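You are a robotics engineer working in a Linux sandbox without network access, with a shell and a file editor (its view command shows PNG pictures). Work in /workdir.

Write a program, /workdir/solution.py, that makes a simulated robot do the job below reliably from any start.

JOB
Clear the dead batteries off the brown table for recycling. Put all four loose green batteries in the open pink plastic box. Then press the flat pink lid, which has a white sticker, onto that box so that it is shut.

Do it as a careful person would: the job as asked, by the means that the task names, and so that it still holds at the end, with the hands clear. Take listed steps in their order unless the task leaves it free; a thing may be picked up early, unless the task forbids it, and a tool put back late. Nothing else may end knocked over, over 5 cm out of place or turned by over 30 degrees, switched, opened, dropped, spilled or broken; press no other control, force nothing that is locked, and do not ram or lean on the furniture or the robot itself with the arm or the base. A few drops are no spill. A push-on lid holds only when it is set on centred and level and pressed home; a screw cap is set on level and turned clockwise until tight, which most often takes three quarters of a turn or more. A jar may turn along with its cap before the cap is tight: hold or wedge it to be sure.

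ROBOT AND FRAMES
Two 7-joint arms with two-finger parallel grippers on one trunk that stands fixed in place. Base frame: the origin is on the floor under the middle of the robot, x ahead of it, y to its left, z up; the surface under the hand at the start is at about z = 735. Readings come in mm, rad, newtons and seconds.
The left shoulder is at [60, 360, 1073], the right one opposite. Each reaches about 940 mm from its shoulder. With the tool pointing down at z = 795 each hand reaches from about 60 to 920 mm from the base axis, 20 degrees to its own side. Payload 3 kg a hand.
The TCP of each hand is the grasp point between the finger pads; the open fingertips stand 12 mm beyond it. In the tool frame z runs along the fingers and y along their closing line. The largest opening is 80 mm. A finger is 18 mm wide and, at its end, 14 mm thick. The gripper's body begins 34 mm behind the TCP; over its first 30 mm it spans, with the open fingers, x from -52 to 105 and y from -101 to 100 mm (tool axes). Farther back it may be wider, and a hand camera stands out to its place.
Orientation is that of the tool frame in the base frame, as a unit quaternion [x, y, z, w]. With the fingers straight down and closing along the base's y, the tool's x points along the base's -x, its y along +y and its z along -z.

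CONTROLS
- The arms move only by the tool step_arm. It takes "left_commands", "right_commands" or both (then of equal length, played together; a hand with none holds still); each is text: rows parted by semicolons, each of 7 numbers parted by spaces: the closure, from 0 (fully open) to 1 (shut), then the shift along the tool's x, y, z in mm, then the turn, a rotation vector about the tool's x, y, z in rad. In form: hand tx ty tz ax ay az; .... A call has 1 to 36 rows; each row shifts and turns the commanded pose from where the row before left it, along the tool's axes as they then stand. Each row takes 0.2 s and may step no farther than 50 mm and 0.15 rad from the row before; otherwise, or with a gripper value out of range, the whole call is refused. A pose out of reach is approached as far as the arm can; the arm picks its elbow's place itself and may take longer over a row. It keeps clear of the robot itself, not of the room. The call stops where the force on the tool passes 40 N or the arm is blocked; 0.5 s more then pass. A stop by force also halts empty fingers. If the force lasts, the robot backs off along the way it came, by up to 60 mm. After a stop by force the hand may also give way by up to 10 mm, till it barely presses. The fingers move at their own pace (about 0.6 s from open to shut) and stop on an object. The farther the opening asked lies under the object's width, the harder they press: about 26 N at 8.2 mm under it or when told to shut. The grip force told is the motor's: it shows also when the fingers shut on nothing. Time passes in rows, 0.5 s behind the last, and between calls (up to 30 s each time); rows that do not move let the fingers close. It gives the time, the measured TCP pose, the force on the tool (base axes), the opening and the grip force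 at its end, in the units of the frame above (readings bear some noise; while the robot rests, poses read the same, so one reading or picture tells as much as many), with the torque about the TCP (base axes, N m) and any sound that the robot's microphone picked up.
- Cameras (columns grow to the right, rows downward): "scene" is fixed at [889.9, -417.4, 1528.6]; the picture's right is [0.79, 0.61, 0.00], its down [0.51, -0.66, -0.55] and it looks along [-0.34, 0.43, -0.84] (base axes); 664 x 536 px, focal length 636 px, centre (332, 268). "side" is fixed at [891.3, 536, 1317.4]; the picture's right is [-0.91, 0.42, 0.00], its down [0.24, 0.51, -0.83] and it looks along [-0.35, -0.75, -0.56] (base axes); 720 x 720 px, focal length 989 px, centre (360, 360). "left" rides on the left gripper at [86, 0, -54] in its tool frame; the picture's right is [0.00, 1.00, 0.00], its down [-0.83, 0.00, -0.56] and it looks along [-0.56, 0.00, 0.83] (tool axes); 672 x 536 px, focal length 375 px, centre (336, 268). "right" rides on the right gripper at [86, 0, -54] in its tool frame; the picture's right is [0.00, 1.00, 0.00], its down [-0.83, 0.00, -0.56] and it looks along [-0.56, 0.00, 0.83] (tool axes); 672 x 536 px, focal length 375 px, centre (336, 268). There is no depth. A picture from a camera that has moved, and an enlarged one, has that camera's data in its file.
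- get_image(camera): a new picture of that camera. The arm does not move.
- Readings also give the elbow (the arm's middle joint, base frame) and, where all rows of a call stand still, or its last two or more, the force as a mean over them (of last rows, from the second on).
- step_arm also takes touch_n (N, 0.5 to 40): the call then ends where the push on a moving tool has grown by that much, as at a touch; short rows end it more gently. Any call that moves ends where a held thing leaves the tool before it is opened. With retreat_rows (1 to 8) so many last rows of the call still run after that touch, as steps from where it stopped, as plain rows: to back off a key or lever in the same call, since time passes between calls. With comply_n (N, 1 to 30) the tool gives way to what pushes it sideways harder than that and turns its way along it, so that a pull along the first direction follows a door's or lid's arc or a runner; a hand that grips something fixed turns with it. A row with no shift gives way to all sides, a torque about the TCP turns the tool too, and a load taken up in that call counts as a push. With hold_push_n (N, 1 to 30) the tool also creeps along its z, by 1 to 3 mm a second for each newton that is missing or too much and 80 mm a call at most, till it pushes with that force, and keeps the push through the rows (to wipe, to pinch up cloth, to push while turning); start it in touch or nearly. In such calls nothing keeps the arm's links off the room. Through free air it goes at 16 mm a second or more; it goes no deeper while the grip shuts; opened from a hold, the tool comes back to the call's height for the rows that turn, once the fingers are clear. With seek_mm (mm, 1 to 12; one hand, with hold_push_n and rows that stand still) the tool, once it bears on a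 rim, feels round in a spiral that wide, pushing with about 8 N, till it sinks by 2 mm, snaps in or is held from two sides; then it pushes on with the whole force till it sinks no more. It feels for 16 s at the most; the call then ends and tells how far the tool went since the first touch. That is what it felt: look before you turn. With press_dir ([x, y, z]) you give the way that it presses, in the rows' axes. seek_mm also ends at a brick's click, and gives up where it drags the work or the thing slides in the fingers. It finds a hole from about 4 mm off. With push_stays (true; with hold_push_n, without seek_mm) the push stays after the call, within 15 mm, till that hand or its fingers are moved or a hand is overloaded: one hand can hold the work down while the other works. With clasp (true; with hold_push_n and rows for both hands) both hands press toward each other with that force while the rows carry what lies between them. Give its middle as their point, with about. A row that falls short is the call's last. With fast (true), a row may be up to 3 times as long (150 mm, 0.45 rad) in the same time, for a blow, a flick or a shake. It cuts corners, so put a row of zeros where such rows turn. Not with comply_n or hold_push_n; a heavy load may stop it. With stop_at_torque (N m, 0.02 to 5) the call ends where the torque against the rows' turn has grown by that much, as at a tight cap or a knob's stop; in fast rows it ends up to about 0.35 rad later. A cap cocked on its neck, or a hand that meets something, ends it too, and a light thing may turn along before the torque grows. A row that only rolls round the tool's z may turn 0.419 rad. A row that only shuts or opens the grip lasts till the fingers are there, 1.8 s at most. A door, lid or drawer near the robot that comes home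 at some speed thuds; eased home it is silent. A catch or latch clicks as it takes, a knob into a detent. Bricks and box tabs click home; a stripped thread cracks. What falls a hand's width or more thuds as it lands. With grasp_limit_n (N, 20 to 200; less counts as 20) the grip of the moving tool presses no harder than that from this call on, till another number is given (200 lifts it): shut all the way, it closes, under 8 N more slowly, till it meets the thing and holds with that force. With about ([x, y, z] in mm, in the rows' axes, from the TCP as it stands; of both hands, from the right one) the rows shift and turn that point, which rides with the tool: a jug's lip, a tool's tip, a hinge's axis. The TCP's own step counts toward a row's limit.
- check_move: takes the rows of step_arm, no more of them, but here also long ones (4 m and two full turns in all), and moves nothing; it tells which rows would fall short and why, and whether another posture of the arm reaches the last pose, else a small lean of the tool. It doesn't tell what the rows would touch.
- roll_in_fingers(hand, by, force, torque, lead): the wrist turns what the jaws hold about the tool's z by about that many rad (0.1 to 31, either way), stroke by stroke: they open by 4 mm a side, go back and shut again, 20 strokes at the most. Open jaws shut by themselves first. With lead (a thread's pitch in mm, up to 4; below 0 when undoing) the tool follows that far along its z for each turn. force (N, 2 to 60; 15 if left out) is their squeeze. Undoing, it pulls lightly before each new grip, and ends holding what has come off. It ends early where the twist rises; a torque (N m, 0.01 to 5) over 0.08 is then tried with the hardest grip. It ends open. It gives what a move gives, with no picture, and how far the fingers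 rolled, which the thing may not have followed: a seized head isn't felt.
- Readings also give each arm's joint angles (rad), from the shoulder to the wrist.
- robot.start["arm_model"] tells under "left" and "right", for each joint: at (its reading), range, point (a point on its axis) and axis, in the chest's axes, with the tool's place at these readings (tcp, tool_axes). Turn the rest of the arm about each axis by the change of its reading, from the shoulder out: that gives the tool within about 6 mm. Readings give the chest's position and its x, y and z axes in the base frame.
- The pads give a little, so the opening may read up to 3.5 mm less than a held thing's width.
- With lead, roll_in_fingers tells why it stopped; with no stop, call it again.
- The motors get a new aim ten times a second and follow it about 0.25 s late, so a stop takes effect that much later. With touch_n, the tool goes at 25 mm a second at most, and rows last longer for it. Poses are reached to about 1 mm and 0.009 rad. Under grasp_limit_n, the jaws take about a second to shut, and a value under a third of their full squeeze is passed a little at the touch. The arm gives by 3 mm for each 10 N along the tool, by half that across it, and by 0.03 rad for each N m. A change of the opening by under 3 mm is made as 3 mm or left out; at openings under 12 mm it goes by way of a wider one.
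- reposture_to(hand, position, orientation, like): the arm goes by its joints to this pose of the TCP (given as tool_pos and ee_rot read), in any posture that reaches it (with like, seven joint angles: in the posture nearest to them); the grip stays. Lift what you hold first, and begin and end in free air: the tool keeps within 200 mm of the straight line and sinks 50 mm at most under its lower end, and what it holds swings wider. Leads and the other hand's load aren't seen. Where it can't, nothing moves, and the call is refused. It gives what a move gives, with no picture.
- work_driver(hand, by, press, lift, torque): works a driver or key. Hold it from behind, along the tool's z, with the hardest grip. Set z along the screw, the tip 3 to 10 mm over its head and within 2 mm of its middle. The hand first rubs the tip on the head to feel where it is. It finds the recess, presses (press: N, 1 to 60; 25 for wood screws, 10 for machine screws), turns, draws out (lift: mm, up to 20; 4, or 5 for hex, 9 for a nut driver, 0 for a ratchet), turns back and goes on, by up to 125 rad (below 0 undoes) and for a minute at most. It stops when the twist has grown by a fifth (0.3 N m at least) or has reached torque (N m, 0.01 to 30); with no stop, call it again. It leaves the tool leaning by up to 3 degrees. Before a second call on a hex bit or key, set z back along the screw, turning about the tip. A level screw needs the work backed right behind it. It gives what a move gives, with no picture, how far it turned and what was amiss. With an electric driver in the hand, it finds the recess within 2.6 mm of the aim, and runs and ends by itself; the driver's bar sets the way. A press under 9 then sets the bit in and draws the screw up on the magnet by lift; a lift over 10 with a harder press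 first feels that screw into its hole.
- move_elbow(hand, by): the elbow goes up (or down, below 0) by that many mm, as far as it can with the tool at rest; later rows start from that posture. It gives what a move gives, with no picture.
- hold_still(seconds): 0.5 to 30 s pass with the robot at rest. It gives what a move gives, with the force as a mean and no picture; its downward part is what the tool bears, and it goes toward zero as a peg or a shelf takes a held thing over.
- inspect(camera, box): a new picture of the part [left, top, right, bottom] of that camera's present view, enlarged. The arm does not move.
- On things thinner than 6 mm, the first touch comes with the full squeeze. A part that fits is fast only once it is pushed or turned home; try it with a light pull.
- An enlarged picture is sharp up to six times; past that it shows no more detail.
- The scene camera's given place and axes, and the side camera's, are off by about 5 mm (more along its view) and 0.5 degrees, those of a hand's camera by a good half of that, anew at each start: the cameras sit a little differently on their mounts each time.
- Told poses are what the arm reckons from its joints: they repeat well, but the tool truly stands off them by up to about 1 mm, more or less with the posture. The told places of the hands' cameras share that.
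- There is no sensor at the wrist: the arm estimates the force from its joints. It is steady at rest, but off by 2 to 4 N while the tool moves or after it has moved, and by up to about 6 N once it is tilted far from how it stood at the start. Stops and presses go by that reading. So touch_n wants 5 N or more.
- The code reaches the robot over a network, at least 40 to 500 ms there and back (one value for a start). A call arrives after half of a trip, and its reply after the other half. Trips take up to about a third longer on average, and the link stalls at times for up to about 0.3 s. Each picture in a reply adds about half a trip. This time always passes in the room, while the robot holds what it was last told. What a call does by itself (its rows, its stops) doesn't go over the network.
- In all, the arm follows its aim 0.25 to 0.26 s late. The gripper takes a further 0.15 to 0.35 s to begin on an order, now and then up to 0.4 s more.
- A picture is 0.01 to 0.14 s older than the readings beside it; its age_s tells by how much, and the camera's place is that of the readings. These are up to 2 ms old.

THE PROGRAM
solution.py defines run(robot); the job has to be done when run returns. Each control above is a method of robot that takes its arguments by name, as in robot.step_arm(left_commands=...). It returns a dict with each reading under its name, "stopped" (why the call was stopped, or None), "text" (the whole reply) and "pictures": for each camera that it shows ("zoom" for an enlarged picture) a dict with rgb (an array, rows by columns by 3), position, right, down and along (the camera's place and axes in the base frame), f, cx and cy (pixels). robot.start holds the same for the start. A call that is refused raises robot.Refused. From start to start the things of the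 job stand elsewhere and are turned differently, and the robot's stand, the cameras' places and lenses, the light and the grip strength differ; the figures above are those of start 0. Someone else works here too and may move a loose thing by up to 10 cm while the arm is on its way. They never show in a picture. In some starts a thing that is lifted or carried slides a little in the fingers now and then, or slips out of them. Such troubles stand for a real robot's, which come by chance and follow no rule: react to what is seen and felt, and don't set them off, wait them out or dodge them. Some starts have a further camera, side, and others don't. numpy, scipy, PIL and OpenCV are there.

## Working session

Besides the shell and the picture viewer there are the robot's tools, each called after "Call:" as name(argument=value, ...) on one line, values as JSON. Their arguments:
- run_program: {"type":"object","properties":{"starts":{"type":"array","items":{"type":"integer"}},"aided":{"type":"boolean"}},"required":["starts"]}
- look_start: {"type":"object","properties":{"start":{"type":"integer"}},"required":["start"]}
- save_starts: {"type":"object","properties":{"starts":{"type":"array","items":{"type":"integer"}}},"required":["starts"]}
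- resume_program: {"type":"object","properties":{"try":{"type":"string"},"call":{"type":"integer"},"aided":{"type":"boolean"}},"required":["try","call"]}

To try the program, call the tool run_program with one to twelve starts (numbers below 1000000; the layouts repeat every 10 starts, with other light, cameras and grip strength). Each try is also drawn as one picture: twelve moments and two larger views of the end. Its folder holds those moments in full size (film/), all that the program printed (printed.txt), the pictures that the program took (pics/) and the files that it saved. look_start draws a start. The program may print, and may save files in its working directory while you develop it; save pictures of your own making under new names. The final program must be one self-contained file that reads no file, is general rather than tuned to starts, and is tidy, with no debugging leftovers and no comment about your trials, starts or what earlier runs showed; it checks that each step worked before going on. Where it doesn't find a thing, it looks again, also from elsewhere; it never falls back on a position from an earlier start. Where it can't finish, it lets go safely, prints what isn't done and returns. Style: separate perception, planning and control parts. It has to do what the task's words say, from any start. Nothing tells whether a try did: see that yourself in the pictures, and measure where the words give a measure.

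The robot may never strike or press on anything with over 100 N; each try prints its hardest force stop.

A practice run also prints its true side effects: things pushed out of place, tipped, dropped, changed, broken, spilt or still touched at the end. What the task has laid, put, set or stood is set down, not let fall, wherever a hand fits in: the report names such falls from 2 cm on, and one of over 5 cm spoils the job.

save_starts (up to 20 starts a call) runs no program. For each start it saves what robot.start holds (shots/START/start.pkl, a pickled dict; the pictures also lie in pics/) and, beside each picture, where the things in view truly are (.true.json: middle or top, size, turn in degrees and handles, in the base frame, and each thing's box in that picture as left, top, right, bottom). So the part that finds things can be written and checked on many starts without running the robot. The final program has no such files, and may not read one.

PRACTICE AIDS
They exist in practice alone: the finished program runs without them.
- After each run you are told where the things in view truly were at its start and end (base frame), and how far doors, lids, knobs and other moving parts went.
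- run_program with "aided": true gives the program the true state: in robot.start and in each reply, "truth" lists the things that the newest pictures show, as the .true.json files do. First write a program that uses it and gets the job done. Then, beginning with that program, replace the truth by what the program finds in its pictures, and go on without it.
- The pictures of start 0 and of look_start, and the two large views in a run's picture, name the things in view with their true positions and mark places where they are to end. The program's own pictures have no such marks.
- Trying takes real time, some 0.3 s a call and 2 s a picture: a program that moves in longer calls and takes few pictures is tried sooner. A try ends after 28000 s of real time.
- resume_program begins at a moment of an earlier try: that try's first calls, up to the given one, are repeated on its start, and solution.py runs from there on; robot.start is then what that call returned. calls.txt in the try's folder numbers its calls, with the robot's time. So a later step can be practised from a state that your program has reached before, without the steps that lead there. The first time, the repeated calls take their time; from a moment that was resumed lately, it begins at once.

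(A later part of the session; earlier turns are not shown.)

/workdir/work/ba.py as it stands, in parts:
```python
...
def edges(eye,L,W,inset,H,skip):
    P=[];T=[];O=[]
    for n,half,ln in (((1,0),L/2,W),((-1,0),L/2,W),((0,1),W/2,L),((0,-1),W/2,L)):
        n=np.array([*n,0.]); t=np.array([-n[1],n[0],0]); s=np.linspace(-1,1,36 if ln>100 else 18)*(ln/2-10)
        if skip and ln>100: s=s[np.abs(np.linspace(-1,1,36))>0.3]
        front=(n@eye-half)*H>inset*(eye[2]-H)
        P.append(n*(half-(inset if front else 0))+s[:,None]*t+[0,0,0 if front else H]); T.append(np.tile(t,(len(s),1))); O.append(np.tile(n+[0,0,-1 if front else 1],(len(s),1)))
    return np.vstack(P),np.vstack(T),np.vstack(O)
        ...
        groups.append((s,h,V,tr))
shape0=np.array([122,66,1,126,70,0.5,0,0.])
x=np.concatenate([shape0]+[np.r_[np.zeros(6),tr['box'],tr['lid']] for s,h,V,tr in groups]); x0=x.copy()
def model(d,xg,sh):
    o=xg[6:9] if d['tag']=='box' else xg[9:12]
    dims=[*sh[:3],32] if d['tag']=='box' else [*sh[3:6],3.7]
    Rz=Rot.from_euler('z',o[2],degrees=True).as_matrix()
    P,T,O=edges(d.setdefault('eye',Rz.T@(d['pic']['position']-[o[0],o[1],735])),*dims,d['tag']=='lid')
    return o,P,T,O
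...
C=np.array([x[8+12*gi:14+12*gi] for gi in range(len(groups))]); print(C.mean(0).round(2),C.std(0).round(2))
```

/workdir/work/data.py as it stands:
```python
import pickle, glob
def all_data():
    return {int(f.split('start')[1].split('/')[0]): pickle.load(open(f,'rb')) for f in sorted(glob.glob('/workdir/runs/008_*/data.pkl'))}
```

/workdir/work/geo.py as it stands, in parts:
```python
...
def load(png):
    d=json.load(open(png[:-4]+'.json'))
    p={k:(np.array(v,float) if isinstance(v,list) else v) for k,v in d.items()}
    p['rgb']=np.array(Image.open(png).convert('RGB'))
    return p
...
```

View /workdir/work/m1.png

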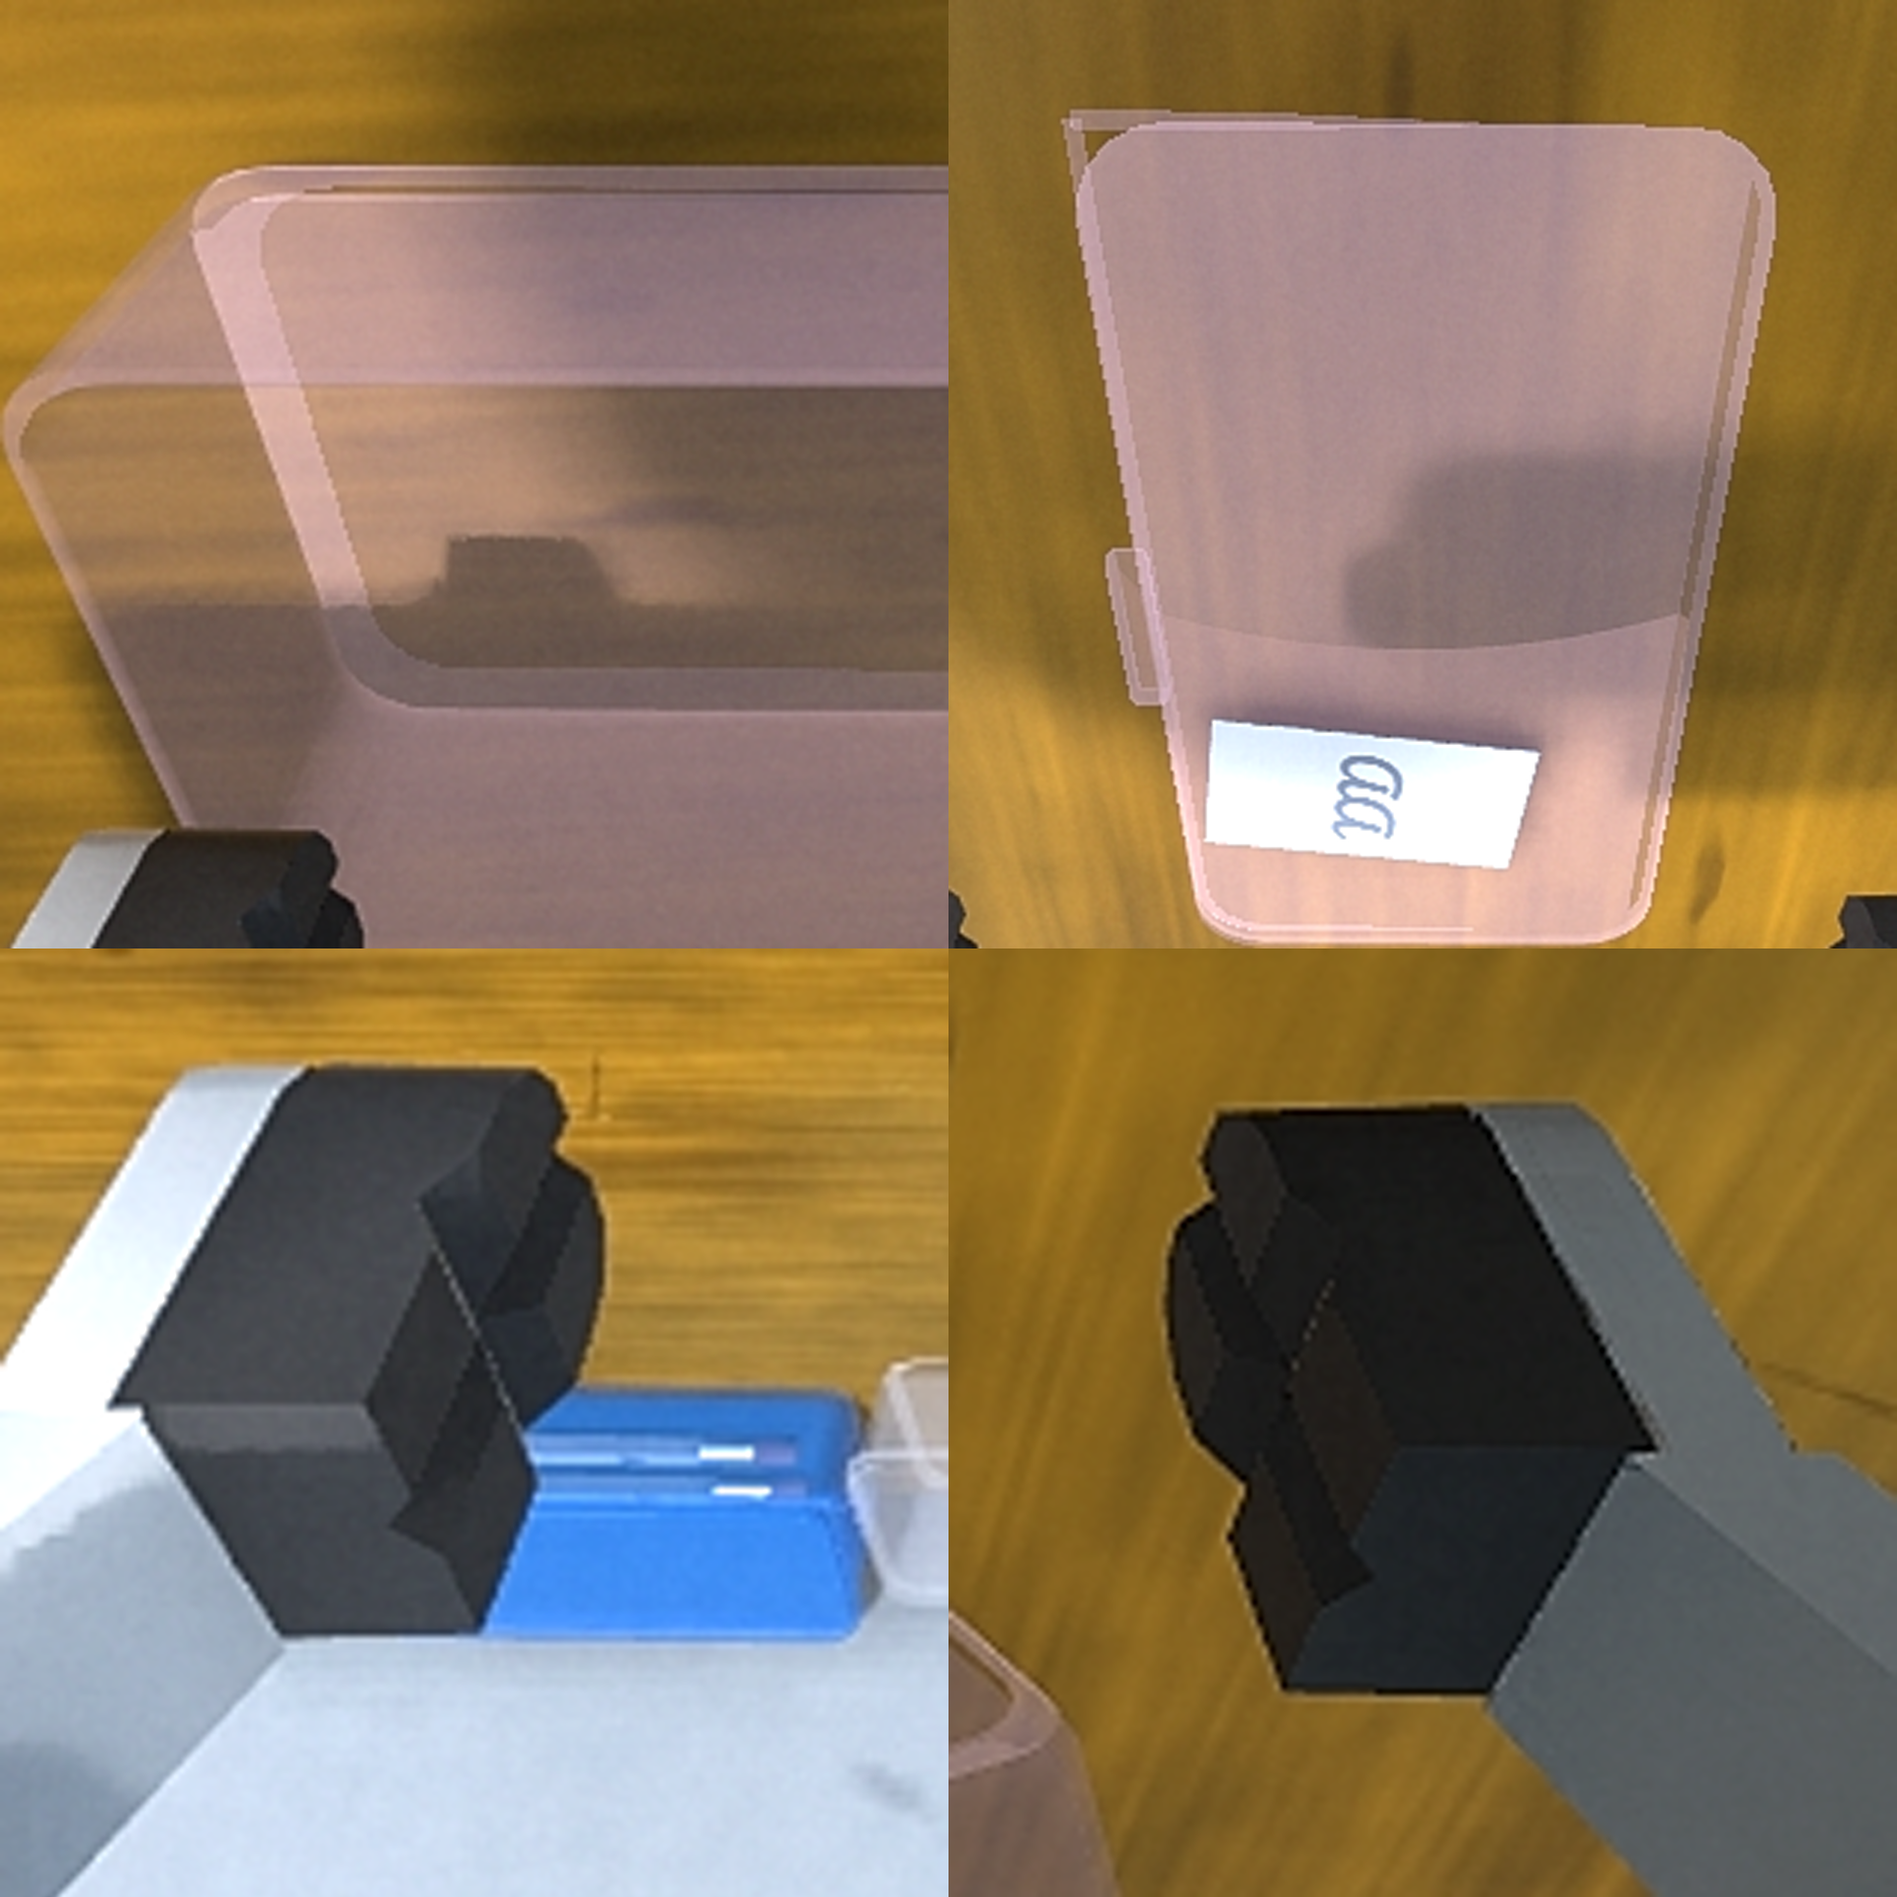

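```bash
cd /workdir; python3 - <<'EOF'
s=open('work/ba.py').read()
s=s.replace("P.append(n*(half-(inset if front else 0))+s[:,None]*t+[0,0,0 if front else H])","P.append(n*half+s[:,None]*t+[0,0,inset if front else H])")
s=s.replace("front=(n@eye-half)*H>inset*(eye[2]-H)","front=n@eye>half")
s=s.replace("shape0=np.array([122,66,1,126,70,0.5,0,0.])","shape0=np.array([122,66,2.6,125,69,3,0,0.])")
s=s.replace("[*sh[3:6],3.7]","[*sh[3:6],sh[5]]")
open('work/ba.py','w').write(s)
EOF
python3 work/ba.py tool nof
cat > work/pad.py <<'EOF'
import sys; sys.path.insert(0,'/workdir/work')
from data import *; from geo import *
from scipy.optimize import least_squares
from scipy.spatial.transform import Rotation as Rot
from scipy.ndimage import map_coordinates, gaussian_filter1d
DD=all_data(); C=pickle.load(open('/workdir/work/cams_tool.pkl','rb'))
A0=np.array([[0,1,0],[-0.8266,0,-0.5628],[-0.5628,0,0.8266]]).T
def pr(c,X):
    pos=np.array([86,0,-54])+A0@c[:3]; A=A0@Rot.from_rotvec(np.radians(c[3:6])).as_matrix()
    q=(X-pos)@A; return q[:,:2]/q[:,2:]*374.8+[336,268]
def model(m,gap):
    zt,y1,y2,xb=m; xf=9;zb=-6; g=gap/2; P=[];T=[];O=[]
    s=np.linspace(0,1,12)[:,None]
    for sg in(1,-1):
        for a,b,o in (((xf,g+2,zt),(xf,g+6.5,zt),(0,0,1)),((xf,g+y1,8),(xf,g+y1,-4),(0,1,0)),((6,g+y2,zb),(-7,g+y2,zb),(0,1,0)),((xb,g+2,zb),(xb,g+6,zb),(-1,0,0))):
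            a,b,o=[np.array(v,float)*[1,sg,1] for v in(a,b,o)]
            P.append(a+s*(b-a)); T.append(np.tile((b-a)/10,(12,1))); O.append(np.tile(o,(12,1)))
    return np.vstack(P),np.vstack(T),np.vstack(O)
items=[]
for (s,h),c in C.items():
    d=[d for d in DD[s] if d['hand']==h][1]
    items.append(dict(c=c,F=-np.log(cv2.GaussianBlur(d['pic']['rgb'].astype(np.float32).max(2),(0,0),0.7)+40),gap=d['gap'],rgb=d['pic']['rgb'],k=(s,h)))
m=np.array([11,8,7.5,-9.])
def meas(d,m,c,w):
    P,T,O=model(m,d['gap']); u=pr(c,P); t=pr(c,P+T)-u; n=np.c_[t[:,1],-t[:,0]]; n/=np.linalg.norm(n,axis=1,keepdims=True)
    n*=np.sign(((pr(c,P+O)-u)*n).sum(1))[:,None]
    ss=np.arange(-w-3,w+3.01,0.5); q=u[:,None]+ss[None,:,None]*n[:,None]
    prof=map_coordinates(d['F'],[q[...,1]-.5,q[...,0]-.5],order=1,mode='nearest')
    gr=-gaussian_filter1d(prof,2,axis=1,order=1)[:,6:-6]*2; k=gr[:,1:-1].argmax(1)+1; i=np.arange(len(k))
    a,b,cc=gr[i,k-1],gr[i,k],gr[i,k+1]; off=ss[6:-6][k]+0.5*np.clip(0.5*(a-cc)/(a-2*b+cc-1e-9),-.5,.5)
    d['obs']=u+off[:,None]*n; d['n']=n; d['b']=b
r1=lambda d,m,c:((pr(c,model(m,d['gap'])[0])-d['obs'])*d['n']).sum(1)
for w in (14,8,6):
    for d in items: meas(d,m,d['c'],w)
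    m=least_squares(lambda m:np.concatenate([r1(d,m,d['c']) for d in items]),m,loss='soft_l1').x
print(m.round(2))
for d in items:
    print(d['k'],np.median(r1(d,m,d['c']).reshape(8,12),1).round(1),end=' ')
    c=d['c'].copy()
    for w in (6,3):
        meas(d,m,c,w); c=least_squares(lambda c:np.r_[r1(d,m,c),c/[3,3,4,.25,.25,.25]*1.0],c,loss='soft_l1',f_scale=1).x
    print('fit-ba',(c-d['c']).round(2),np.median(r1(d,m,c).reshape(8,12),1).round(1))
EOF
python3 work/pad.py
```

```text
[122.1058  66.2302   4.0943 126.7187  71.2989   2.4376   0.       0.    ]
13 left cam [-1.96  0.58  3.8   0.1   0.39  0.08] box [-0.5 -0.4 -0.2] lid [-0.8 -0.2  0. ] med [0.2, 0.18, 0.51, 0.3, 1.07, 0.18, 0.28]
2 left cam [ 3.37 -3.31 -0.08  0.    0.02  0.01] box [-0.5 -0.9  0. ] lid [-0.6 -1.  -0.5] med [0.18, 0.22, 0.23, 0.33, 0.6, 0.2, 0.54]
2 right cam [-3.79 -0.26 -6.01  0.24  0.04  0.03] box [0.5 0.1 0.5] lid [-0.   0.1  0. ] med [0.18, 0.18, 0.26, 0.18, 0.9, 0.28, 0.37]
4 left cam [ 0.54 -1.79 -0.08  0.08  0.03  0.02] box [ 0.2 -0.1  0.2] lid [-0.2  0.2 -0. ] med [0.11, 0.26, 0.43, 0.25, 0.85, 0.26, 0.39]
4 right cam [-2.59  1.69  7.53  0.44 -0.07 -0.02] box [0.8 0.1 0.2] lid [0.  0.1 0.1] med [0.28, 0.19, 0.49, 0.23, 0.52, 0.46, 0.37]
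6 left cam [ 1.15  1.02  5.41  0.49 -0.03 -0.02] box [ 0.1 -0.  -0.2] lid [-0.1  0.1 -0.3] med [0.27, 0.15, 0.33, 0.38, 0.97, 0.12, 0.28]
6 right cam [ 1.54 -0.35 -4.21  0.55 -0.26 -0.05] box [ 0.1  0.1 -0. ] lid [-0.5 -0.1 -0. ] med [0.13, 0.42, 0.22, 0.19, 0.53, 0.49, 0.4]
7 left cam [0.98 0.35 2.82 0.3  0.25 0.05] box [0.1 0.3 0.6] lid [-0.6 -0.1  0.3] med [0.17, 0.15, 0.25, 0.32, 0.59, 0.39, 0.31]
7 right cam [-1.06  2.14  0.87 -0.05 -0.13 -0.03] box [ 0.2 -1.   0.2] lid [-0.4 -0.9  0. ] med [0.24, 0.2, 0.1, 0.22, 0.95, 0.4, 0.35]
9 left cam [-0.6   0.62 -2.    0.06  0.03  0.02] box [-0.4 -1.4 -0.2] lid [-0.7 -1.6 -0. ] med [0.14, 0.09, 0.21, 0.15, 0.79, 0.26, 0.28]
9 right cam [-1.94 -0.36  3.    0.03 -0.   -0.  ] box [-0.2 -0.9 -0. ] lid [-0.8 -0.8  0.3] med [0.19, 0.36, 0.32, 0.24, 0.78, 0.5, 0.39]
0.2720262616391458
[-0.4   0.03  1.01  0.2   0.02  0.01] [2.02 1.47 3.87 0.2  0.17 0.04]
[ 8.91  8.86  7.96 -8.12]
(13, 'left') [ 0.8  0.1 -1.  -1.1  0.5 -1.4 -1.4 -0.8] fit-ba [ 0.75 -0.19  0.44 -0.11 -0.28  0.07] [ 0.2 -0.   0.1  0.1  0.  -0.3  0.3 -0.2]
(2, 'left') [ 0.3 -0.  -0.  -0.8 -1.7 -2.  -0.5  1. ] fit-ba [-0.11  0.46  0.21  0.13  0.02 -0.31] [ 0.1 -0.1  0.2 -0.2 -0.2 -0.1  0.1 -0.2]
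(2, 'right') [-0.3  0.8  2.1  1.  -0.7  0.5  2.1  1.6] fit-ba [ 0.17 -0.47 -0.55 -0.25 -0.1  -0.06] [ 0.1 -0.3  0.3 -0.   0.2 -0.3  0.2 -0.1]
(4, 'left') [ 0.8 -1.  -1.7 -1.7  0.8 -0.4 -1.3 -1.7] fit-ba [-0.06  0.1   0.44  0.1   0.    0.02] [-0.1 -0.1  0.3 -0.3 -0.1 -0.1  0.2 -0.3]
(4, 'right') [-1.1  0.7  2.6  1.8 -0.2  1.8  3.   1.3] fit-ba [-0.04 -0.61 -0.56 -0.34 -0.01  0.11] [-0.2 -0.1  0.1 -0.2  0.1 -0.1  0.1 -0. ]
(6, 'left') [ 1.1  1.1 -0.2 -1.8 -1.4 -3.1 -1.5  1. ] fit-ba [ 0.34 -0.29  0.62 -0.29 -0.11 -0.36] [-0.  -0.   0.1 -0.1 -0.1 -0.1  0.2 -0.1]
(6, 'right') [-0.2  0.4  1.7  1.2 -0.6  1.3  2.5  1.4] fit-ba [-0.61 -0.91 -0.41 -0.48  0.2  -0.13] [ 0.1 -0.2  0.2 -0.1  0.1 -0.2  0.1 -0. ]
(7, 'left') [ 0.3 -0.8 -1.4 -1.5  1.9 -0.9 -2.3 -2.2] fit-ba [ 0.77 -0.4   0.75 -0.22 -0.26  0.3 ] [-0.1 -0.1  0.2 -0.3  0.2 -0.2  0.2 -0.2]
(7, 'right') [ 1.9  0.8 -0.6 -1.8  1.4  0.1 -0.4 -1.1] fit-ba [-0.08 -0.35 -0.02  0.01  0.03 -0.11] [ 0.2 -0.3  0.2 -0.   0.3 -0.4  0.2  0. ]
(9, 'left') [-1.5 -1.1  0.5  0.8 -0.4 -1.5 -0.3 -0.3] fit-ba [ 0.2   0.48  0.27  0.1  -0.    0.16] [-0.1 -0.2  0.3 -0.2 -0.  -0.4  0.5 -0.4]
(9, 'right') [-0.4  0.4  1.7  1.2 -0.8  1.4  2.4  0.9] fit-ba [-0.43 -0.04 -0.62  0.    0.13 -0.06] [ 0.1 -0.2  0.1 -0.1 -0.2 -0.1  0.  -0.2]
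```

```bash
cd /workdir && ls -la . work runs && cat work/lib1.py && cat work/geo.py && cat work/data.py
```

```text
.:
total 36
drwxr-xr-x  7 agent agent 4096 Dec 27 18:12 .
drwxr-xr-x 22 root  root  4096 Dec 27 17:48 ..
drwxr-xr-x  2 agent agent 4096 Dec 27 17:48 pics
drwxr-xr-x 14 agent agent 4096 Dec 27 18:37 runs
drwxr-xr-x 22 agent agent 4096 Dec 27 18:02 shots
-rw-r--r--  1 agent agent 4390 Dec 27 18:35 solution.py
drwxr-xr-x  3 agent agent 4096 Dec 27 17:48 start0
drwxr-xr-x  2 agent agent 4096 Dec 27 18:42 work

runs:
total 56
drwxr-xr-x 14 agent agent 4096 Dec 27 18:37 .
drwxr-xr-x  7 agent agent 4096 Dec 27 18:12 ..
drwxr-xr-x  4 agent agent 4096 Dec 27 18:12 002_start0
drwxr-xr-x  4 agent agent 4096 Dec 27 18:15 003_start0
drwxr-xr-x  4 agent agent 4096 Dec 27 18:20 004_start5
drwxr-xr-x  4 agent agent 4096 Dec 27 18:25 005_start5
drwxr-xr-x  4 agent agent 4096 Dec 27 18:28 006_start5
drwxr-xr-x  4 agent agent 4096 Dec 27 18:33 007_start5
drwxr-xr-x  4 agent agent 4096 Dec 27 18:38 008_start13
drwxr-xr-x  4 agent agent 4096 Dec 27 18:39 008_start2
drwxr-xr-x  4 agent agent 4096 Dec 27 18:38 008_start4
drwxr-xr-x  4 agent agent 4096 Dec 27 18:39 008_start6
drwxr-xr-x  4 agent agent 4096 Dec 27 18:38 008_start7
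drwxr-xr-x  4 agent agent 4096 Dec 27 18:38 008_start9

work:
total 10296
drwxr-xr-x 2 agent agent    4096 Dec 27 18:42 .
drwxr-xr-x 7 agent agent    4096 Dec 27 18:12 ..
-rw-r--r-- 1 agent agent    4821 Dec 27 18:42 ba.py
-rw-r--r-- 1 agent agent    1643 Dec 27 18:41 ba_tool.txt
-rw-r--r-- 1 agent agent    1057 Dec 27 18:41 cams_cam.pkl
-rw-r--r-- 1 agent agent    1057 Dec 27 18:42 cams_tool.pkl
-rw-r--r-- 1 agent agent     174 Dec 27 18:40 data.py
-rw-r--r-- 1 agent agent     712 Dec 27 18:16 geo.py
-rw-r--r-- 1 agent agent    1635 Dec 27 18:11 lib0.py
-rw-r--r-- 1 agent agent    2555 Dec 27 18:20 lib1.py
-rw-r--r-- 1 agent agent 2186033 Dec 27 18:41 m1.png
-rw-r--r-- 1 agent agent 2219603 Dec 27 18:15 m2.png
-rw-r--r-- 1 agent agent     410 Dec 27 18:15 mont.py
-rw-r--r-- 1 agent agent    2483 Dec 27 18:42 pad.py
-rw-r--r-- 1 agent agent 3009744 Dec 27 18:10 scene_a.png
-rw-r--r-- 1 agent agent 3068125 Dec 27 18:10 scene_b.png
import numpy as np, pickle, math
from scipy.spatial.transform import Rotation as Rot

def down(yaw, pitch=0.0, roll=0.0):
    R = Rot.from_euler('z', yaw).as_matrix() @ np.diag([-1.0, 1.0, -1.0])
    return R @ Rot.from_euler('y', pitch).as_matrix() @ Rot.from_euler('x', roll).as_matrix()

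class Arm:
    def __init__(s, robot, hand, shared):
        s.robot, s.hand, s.sh = robot, hand, shared
        s.closure = 0.0
        s.cp, s.cR = s.pos, s.R
    @property
    def r(s): return s.sh['r']
    @property
    def pos(s): return np.array(s.r[s.hand+'_tool_pos'], float)
    @property
    def R(s): return Rot.from_quat(s.r[s.hand+'_ee_rot']).as_matrix()
    def rows(s, p, R, step=40, turn=0.14, closure=None):
        if closure is not None: s.closure = closure
        p0, R0 = s.cp, s.cR
        rv = Rot.from_matrix(R0.T @ R).as_rotvec()
        n = max(1, math.ceil(np.linalg.norm(p-p0)/step), math.ceil(np.linalg.norm(rv)/turn))
        out = []; Rc = R0
        dR = Rot.from_rotvec(rv/n).as_matrix()
        for i in range(n):
            t = Rc.T @ ((p-p0)/n)
            out.append([s.closure, *t, *(rv/n)])
            Rc = Rc @ dR
        s.cp, s.cR = p, R
        return out
    def send(s, rows, tag='', **kw):
        txt = ';'.join(' '.join('%.5f' % v for v in r) for r in rows)
        r = s.robot.step_arm(**{s.hand+'_commands': txt}, **kw)
        s.sh['r'] = r
        known = {'clock', 'left', 'right', 'chest', 'stopped'}
        extra = [l for l in r['text'].split('\n') if not l.startswith(tuple(known))]
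        print(tag, s.hand, 'cmd', s.cp.round(1), 'err', (s.pos-s.cp).round(1), np.degrees(Rot.from_matrix(s.R@s.cR.T).as_rotvec()).round(2), 'stopped', (r['stopped'] or '')[:60], 'F', r[s.hand+'_ft_force'], 'M', r[s.hand+'_moment'], 'gap', r[s.hand+'_finger_gap'], r[s.hand+'_gripper_force'], 't', r['clock'], extra)
        if r['stopped'] or 'hold_push_n' in kw: s.cp, s.cR = s.pos, s.R
        return r
    def move(s, p, R=None, step=40, closure=None, tag='move', **kw):
        p = np.array(p, float)
        return s.send(s.rows(p, s.cR if R is None else R, step, closure=closure), tag, **kw)
    def still(s, n=1, closure=None, tag='still', **kw):
        if closure is not None: s.closure = closure
        return s.send([[s.closure, 0, 0, 0, 0, 0, 0]]*n, tag, **kw)

def truth(r, name):
    return [t for t in r['truth'] if t['name'] == name and t['centre'][0] < 900]
def show(r, *names):
    for n in names:
        for t in truth(r, n): print('    TRUTH', n, t['centre'], t['yaw'], t['tilt'], t['foot_top_z'])
import json, numpy as np, cv2
from PIL import Image
def load(png):
    d=json.load(open(png[:-4]+'.json'))
    p={k:(np.array(v,float) if isinstance(v,list) else v) for k,v in d.items()}
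    p['rgb']=np.array(Image.open(png).convert('RGB'))
    return p
def proj(p,X):
    d=np.asarray(X,float)-p['position']
    z=d@p['along']
    return np.stack([p['cx']+p['f']*(d@p['right'])/z,p['cy']+p['f']*(d@p['down'])/z],-1)
def ortho(p,c,half,res,z):
    xs=c[0]+np.arange(-half[0],half[0],res); ys=c[1]+np.arange(-half[1],half[1],res)
    X,Y=np.meshgrid(xs,ys,indexing='ij')
    uv=proj(p,np.stack([X,Y,np.full_like(X,z)],-1)).astype(np.float32)-0.5
    return cv2.remap(p['rgb'],uv[...,0],uv[...,1],cv2.INTER_CUBIC)
import pickle, glob
def all_data():
    return {int(f.split('start')[1].split('/')[0]): pickle.load(open(f,'rb')) for f in sorted(glob.glob('/workdir/runs/008_*/data.pkl'))}
```

```bash
cd /workdir && cat work/pad.py && cat work/ba.py && cat solution.py
```

```text
import sys; sys.path.insert(0,'/workdir/work')
from data import *; from geo import *
from scipy.optimize import least_squares
from scipy.spatial.transform import Rotation as Rot
from scipy.ndimage import map_coordinates, gaussian_filter1d
DD=all_data(); C=pickle.load(open('/workdir/work/cams_tool.pkl','rb'))
A0=np.array([[0,1,0],[-0.8266,0,-0.5628],[-0.5628,0,0.8266]]).T
def pr(c,X):
    pos=np.array([86,0,-54])+A0@c[:3]; A=A0@Rot.from_rotvec(np.radians(c[3:6])).as_matrix()
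    q=(X-pos)@A; return q[:,:2]/q[:,2:]*374.8+[336,268]
def model(m,gap):
    zt,y1,y2,xb=m; xf=9;zb=-6; g=gap/2; P=[];T=[];O=[]
    s=np.linspace(0,1,12)[:,None]
    for sg in(1,-1):
        for a,b,o in (((xf,g+2,zt),(xf,g+6.5,zt),(0,0,1)),((xf,g+y1,8),(xf,g+y1,-4),(0,1,0)),((6,g+y2,zb),(-7,g+y2,zb),(0,1,0)),((xb,g+2,zb),(xb,g+6,zb),(-1,0,0))):
            a,b,o=[np.array(v,float)*[1,sg,1] for v in(a,b,o)]
            P.append(a+s*(b-a)); T.append(np.tile((b-a)/10,(12,1))); O.append(np.tile(o,(12,1)))
    return np.vstack(P),np.vstack(T),np.vstack(O)
items=[]
for (s,h),c in C.items():
    d=[d for d in DD[s] if d['hand']==h][1]
    items.append(dict(c=c,F=-np.log(cv2.GaussianBlur(d['pic']['rgb'].astype(np.float32).max(2),(0,0),0.7)+40),gap=d['gap'],rgb=d['pic']['rgb'],k=(s,h)))
m=np.array([11,8,7.5,-9.])
def meas(d,m,c,w):
    P,T,O=model(m,d['gap']); u=pr(c,P); t=pr(c,P+T)-u; n=np.c_[t[:,1],-t[:,0]]; n/=np.linalg.norm(n,axis=1,keepdims=True)
    n*=np.sign(((pr(c,P+O)-u)*n).sum(1))[:,None]
    ss=np.arange(-w-3,w+3.01,0.5); q=u[:,None]+ss[None,:,None]*n[:,None]
    prof=map_coordinates(d['F'],[q[...,1]-.5,q[...,0]-.5],order=1,mode='nearest')
    gr=-gaussian_filter1d(prof,2,axis=1,order=1)[:,6:-6]*2; k=gr[:,1:-1].argmax(1)+1; i=np.arange(len(k))
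    a,b,cc=gr[i,k-1],gr[i,k],gr[i,k+1]; off=ss[6:-6][k]+0.5*np.clip(0.5*(a-cc)/(a-2*b+cc-1e-9),-.5,.5)
    d['obs']=u+off[:,None]*n; d['n']=n; d['b']=b
r1=lambda d,m,c:((pr(c,model(m,d['gap'])[0])-d['obs'])*d['n']).sum(1)
for w in (14,8,6):
    for d in items: meas(d,m,d['c'],w)
    m=least_squares(lambda m:np.concatenate([r1(d,m,d['c']) for d in items]),m,loss='soft_l1').x
print(m.round(2))
for d in items:
    print(d['k'],np.median(r1(d,m,d['c']).reshape(8,12),1).round(1),end=' ')
    c=d['c'].copy()
    for w in (6,3):
        meas(d,m,c,w); c=least_squares(lambda c:np.r_[r1(d,m,c),c/[3,3,4,.25,.25,.25]*1.0],c,loss='soft_l1',f_scale=1).x
    print('fit-ba',(c-d['c']).round(2),np.median(r1(d,m,c).reshape(8,12),1).round(1))
import sys; sys.path.insert(0,'/workdir/work')
from data import *; from geo import *
from scipy.optimize import least_squares
from scipy.spatial.transform import Rotation as Rot
from scipy.ndimage import map_coordinates, gaussian_filter1d
DD=all_data()
def feat(rgb):
    im=cv2.GaussianBlur(rgb.astype(np.float32),(0,0),0.7)+2
    return im[...,2]/im[...,0]
def edges(eye,L,W,inset,H,skip):
    P=[];T=[];O=[]
    for n,half,ln in (((1,0),L/2,W),((-1,0),L/2,W),((0,1),W/2,L),((0,-1),W/2,L)):
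        n=np.array([*n,0.]); t=np.array([-n[1],n[0],0]); s=np.linspace(-1,1,36 if ln>100 else 18)*(ln/2-10)
        if skip and ln>100: s=s[np.abs(np.linspace(-1,1,36))>0.3]
        front=n@eye>half
        P.append(n*half+s[:,None]*t+[0,0,inset if front else H]); T.append(np.tile(t,(len(s),1))); O.append(np.tile(n+[0,0,-1 if front else 1],(len(s),1)))
    return np.vstack(P),np.vstack(T),np.vstack(O)
MODE=sys.argv[1] if len(sys.argv)>1 else 'cam'
def cam(d,c):
    p=d['pic']; A=np.stack([p['right'],p['down'],p['along']],1)
    pos=p['position']
    if MODE=='tool':
        Rt=A@np.array([[0,1,0],[-0.8266,0,-0.5628],[-0.5628,0,0.8266]])
        pos=d['pos']+Rt@[86,0,-54]
    return pos+A@c[:3], A@Rot.from_rotvec(np.radians(c[3:6])).as_matrix()
def pr(d,c,X,g):
    pos,A=cam(d,c); q=(X-pos)@A; xy=q[:,:2]/q[:,2:]
    xy=xy*(1+g[0]*(xy**2).sum(1,keepdims=True))*(1+g[1])
    return xy*d['pic']['f']+[336,268]
def world(d,o,P):
    return P@Rot.from_euler('z',o[2],degrees=True).as_matrix().T+[o[0],o[1],735]
groups=[]
for s,D in DD.items():
    for h in('left','right'):
        V=[d for d in D if d['hand']==h and d['tag'] in('box','lid')]
        if len(V)<4: continue
        tr={}
        for d in V:
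            d['F']=feat(d['pic']['rgb'])
            for t in d['truth']:
                if t['centre'][0]<900 and t['name']=='plastic box': tr['box']=[*t['centre'][:2],t['yaw']]
                if t['centre'][0]<900 and t['name']=='box lid': tr['lid']=[t['centre'][0]+2,t['centre'][1],t['yaw']]
        tr.setdefault('lid',[0,0,0])
        groups.append((s,h,V,tr))
shape0=np.array([122,66,2.6,125,69,3,0,0.])
x=np.concatenate([shape0]+[np.r_[np.zeros(6),tr['box'],tr['lid']] for s,h,V,tr in groups]); x0=x.copy()
def model(d,xg,sh):
    o=xg[6:9] if d['tag']=='box' else xg[9:12]
    dims=[*sh[:3],32] if d['tag']=='box' else [*sh[3:6],sh[5]]
    Rz=Rot.from_euler('z',o[2],degrees=True).as_matrix()
    P,T,O=edges(d.setdefault('eye',Rz.T@(d['pic']['position']-[o[0],o[1],735])),*dims,d['tag']=='lid')
    return o,P,T,O
def measure(x,w):
    for gi,(s,h,V,tr) in enumerate(groups):
        xg=x[8+12*gi:20+12*gi]
        for d in V:
            o,P,T,O=model(d,xg,x[:8]); f=lambda Q:pr(d,xg[:6],world(d,o,Q),x[6:8])
            u=f(P); t=f(P+T)-u; n=np.c_[t[:,1],-t[:,0]]; n/=np.linalg.norm(n,axis=1,keepdims=True)
            n*=np.sign(((f(P+O)-u)*n).sum(1))[:,None]
            ss=np.arange(-w-3,w+3.01,0.5); q=u[:,None]+ss[None,:,None]*n[:,None]
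            prof=map_coordinates(d['F'],[q[...,1]-.5,q[...,0]-.5],order=1,mode='nearest')
            gr=-gaussian_filter1d(prof,2,axis=1,order=1)[:,6:-6]*2; k=gr[:,1:-1].argmax(1)+1; i=np.arange(len(k))
            a,b,c=gr[i,k-1],gr[i,k],gr[i,k+1]; off=ss[6:-6][k]+0.5*np.clip(0.5*(a-c)/(a-2*b+c-1e-9),-.5,.5)
            d['obs']=u+off[:,None]*n; d['n']=n; d['ok']=(b>0.03)&(u[:,0]>4)&(u[:,0]<668)&(u[:,1]>4)&(u[:,1]<532)
def res(x,per=False):
    out=[]
    for gi,(s,h,V,tr) in enumerate(groups):
        xg=x[8+12*gi:20+12*gi]; r=[]
        for d in V:
            o,P,T,O=model(d,xg,x[:8])
            r.append((((pr(d,xg[:6],world(d,o,P),x[6:8])-d['obs'])*d['n']).sum(1))[d['ok']])
        if per: print(s,h,'cam',xg[:6].round(2),'box',(xg[6:9]-tr['box']).round(1),'lid',(xg[9:]-tr['lid']).round(1),'med',[float(np.median(np.abs(q)).round(2)) for q in r])
        out+=r+[xg[:6]/[3,3,3,.1,.1,.1],(xg[6:]-x0[14+12*gi:20+12*gi])*0.1]
    return np.concatenate(out)
from scipy.sparse import lil_matrix
for w in (24,10,4,3):
    measure(x,w)
    m=len(res(x)); sp=lil_matrix((m,len(x))); sp[:,:8]=1; r0=0
    for gi,(s,h,V,tr) in enumerate(groups):
        k=sum(d['ok'].sum() for d in V)+12; sp[r0:r0+k,8+12*gi:20+12*gi]=1; r0+=k
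    sc=np.ones(len(x)); sc[6:8]=0.002
    free=np.ones(len(x),bool); free[:8]=w<10
    if len(sys.argv)>2: free[6:8]=False
    def fr(y):
        z=x.copy(); z[free]=y; return res(z)
    x[free]=least_squares(fr,x[free],loss='soft_l1',f_scale=max(w/6,0.5),jac_sparsity=sp[:,np.where(free)[0]],x_scale=sc[free],max_nfev=25).x
print(x[:8].round(4)); r=res(x,True); print(np.median(np.abs(r)))
pickle.dump({(s,h):x[8+12*gi:14+12*gi] for gi,(s,h,V,tr) in enumerate(groups)},open(f'/workdir/work/cams_{MODE}.pkl','wb'))

C=np.array([x[8+12*gi:14+12*gi] for gi in range(len(groups))]); print(C.mean(0).round(2),C.std(0).round(2))
import numpy as np, pickle, math
from scipy.spatial.transform import Rotation as Rot

def down(yaw, pitch=0.0, roll=0.0):
    R = Rot.from_euler('z', yaw).as_matrix() @ np.diag([-1.0, 1.0, -1.0])
    return R @ Rot.from_euler('y', pitch).as_matrix() @ Rot.from_euler('x', roll).as_matrix()

class Arm:
    def __init__(s, robot, hand, shared):
        s.robot, s.hand, s.sh = robot, hand, shared
        s.closure = 0.0
        s.cp, s.cR = s.pos, s.R
    @property
    def r(s): return s.sh['r']
    @property
    def pos(s): return np.array(s.r[s.hand+'_tool_pos'], float)
    @property
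    def R(s): return Rot.from_quat(s.r[s.hand+'_ee_rot']).as_matrix()
    def rows(s, p, R, step=40, turn=0.14, closure=None):
        if closure is not None: s.closure = closure
        p0, R0 = s.cp, s.cR
        rv = Rot.from_matrix(R0.T @ R).as_rotvec()
        n = max(1, math.ceil(np.linalg.norm(p-p0)/step), math.ceil(np.linalg.norm(rv)/turn))
        out = []; Rc = R0
        dR = Rot.from_rotvec(rv/n).as_matrix()
        for i in range(n):
            t = Rc.T @ ((p-p0)/n)
            out.append([s.closure, *t, *(rv/n)])
            Rc = Rc @ dR
        s.cp, s.cR = p, R
        return out
    def send(s, rows, tag='', **kw):
        txt = ';'.join(' '.join('%.5f' % v for v in r) for r in rows)
        r = s.robot.step_arm(**{s.hand+'_commands': txt}, **kw)
        s.sh['r'] = r
        known = {'clock', 'left', 'right', 'chest', 'stopped'}
        extra = [l for l in r['text'].split('\n') if not l.startswith(tuple(known))]
        print(tag, s.hand, 'cmd', s.cp.round(1), 'err', (s.pos-s.cp).round(1), np.degrees(Rot.from_matrix(s.R@s.cR.T).as_rotvec()).round(2), 'stopped', (r['stopped'] or '')[:60], 'F', r[s.hand+'_ft_force'], 'M', r[s.hand+'_moment'], 'gap', r[s.hand+'_finger_gap'], r[s.hand+'_gripper_force'], 't', r['clock'], extra)
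        if r['stopped'] or 'hold_push_n' in kw: s.cp, s.cR = s.pos, s.R
        return r
    def move(s, p, R=None, step=40, closure=None, tag='move', **kw):
        p = np.array(p, float)
        return s.send(s.rows(p, s.cR if R is None else R, step, closure=closure), tag, **kw)
    def still(s, n=1, closure=None, tag='still', **kw):
        if closure is not None: s.closure = closure
        return s.send([[s.closure, 0, 0, 0, 0, 0, 0]]*n, tag, **kw)

def truth(r, name):
    return [t for t in r['truth'] if t['name'] == name and t['centre'][0] < 900]
def show(r, *names):
    for n in names:
        for t in truth(r, n): print('    TRUTH', n, t['centre'], t['yaw'], t['tilt'], t['foot_top_z'])

def run(robot):
    import io, contextlib
    sh = {'r': robot.start}
    arms = {h: Arm(robot, h, sh) for h in ('left', 'right')}
    box = truth(robot.start, 'plastic box')[0]; lid = truth(robot.start, 'box lid')[0]
    bats = truth(robot.start, 'battery')
    data = []
    def shot(A, tag):
        r = robot.get_image(camera=A.hand)
        data.append(dict(tag=tag, hand=A.hand, pos=A.pos, R=A.R, cR=A.cR, gap=A.r[A.hand+'_finger_gap'], joints=A.r[A.hand+'_joint angles'], pic=r['pictures'][A.hand], truth=r['truth']))
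    with contextlib.redirect_stdout(io.StringIO()):
        for h, sgn in (('left', 1), ('right', -1)):
            arms[h].move([400, 400*sgn, 1000], down(0))
        for h, sgn in (('left', 1), ('right', -1)):
            A = arms[h]; S = np.array([60, 360*sgn])
            A.move([480, 150*sgn, 990], down(0)); shot(A, 'survey')
            def look(t, tag, rel, z, closure=0):
                c = np.array(t['centre'][:2]); d = c-S; rho = np.linalg.norm(d)
                if rho > 850: return
                if rho > 780: c = S+d*780/rho
                az = math.atan2(d[1], d[0]); y = math.radians(t['yaw']+rel)
                y = az+(y-az+math.pi/2) % math.pi-math.pi/2
                if abs(y-A.yaw) > 2.0: A.move(A.cp, down((y+A.yaw)/2))
                A.yaw = y
                A.move([c[0], c[1], z], down(y), closure=closure); A.still(1); shot(A, tag)
            A.yaw = 0
            for rel, z in ((0, 815), (45, 880), (90, 795), (135, 815)): look(box, 'box', rel, z)
            for rel, z in ((0, 795), (60, 850), (120, 800)): look(lid, 'lid', rel, z)
            t = min(bats, key=lambda t: np.linalg.norm(np.array(t['centre'][:2])-S))
            look(t, 'bat', 90, 800, 0.65)
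            A.move([400, 400*sgn, 1000], down(0), closure=0)
    pickle.dump(data, open('data.pkl', 'wb'))
```

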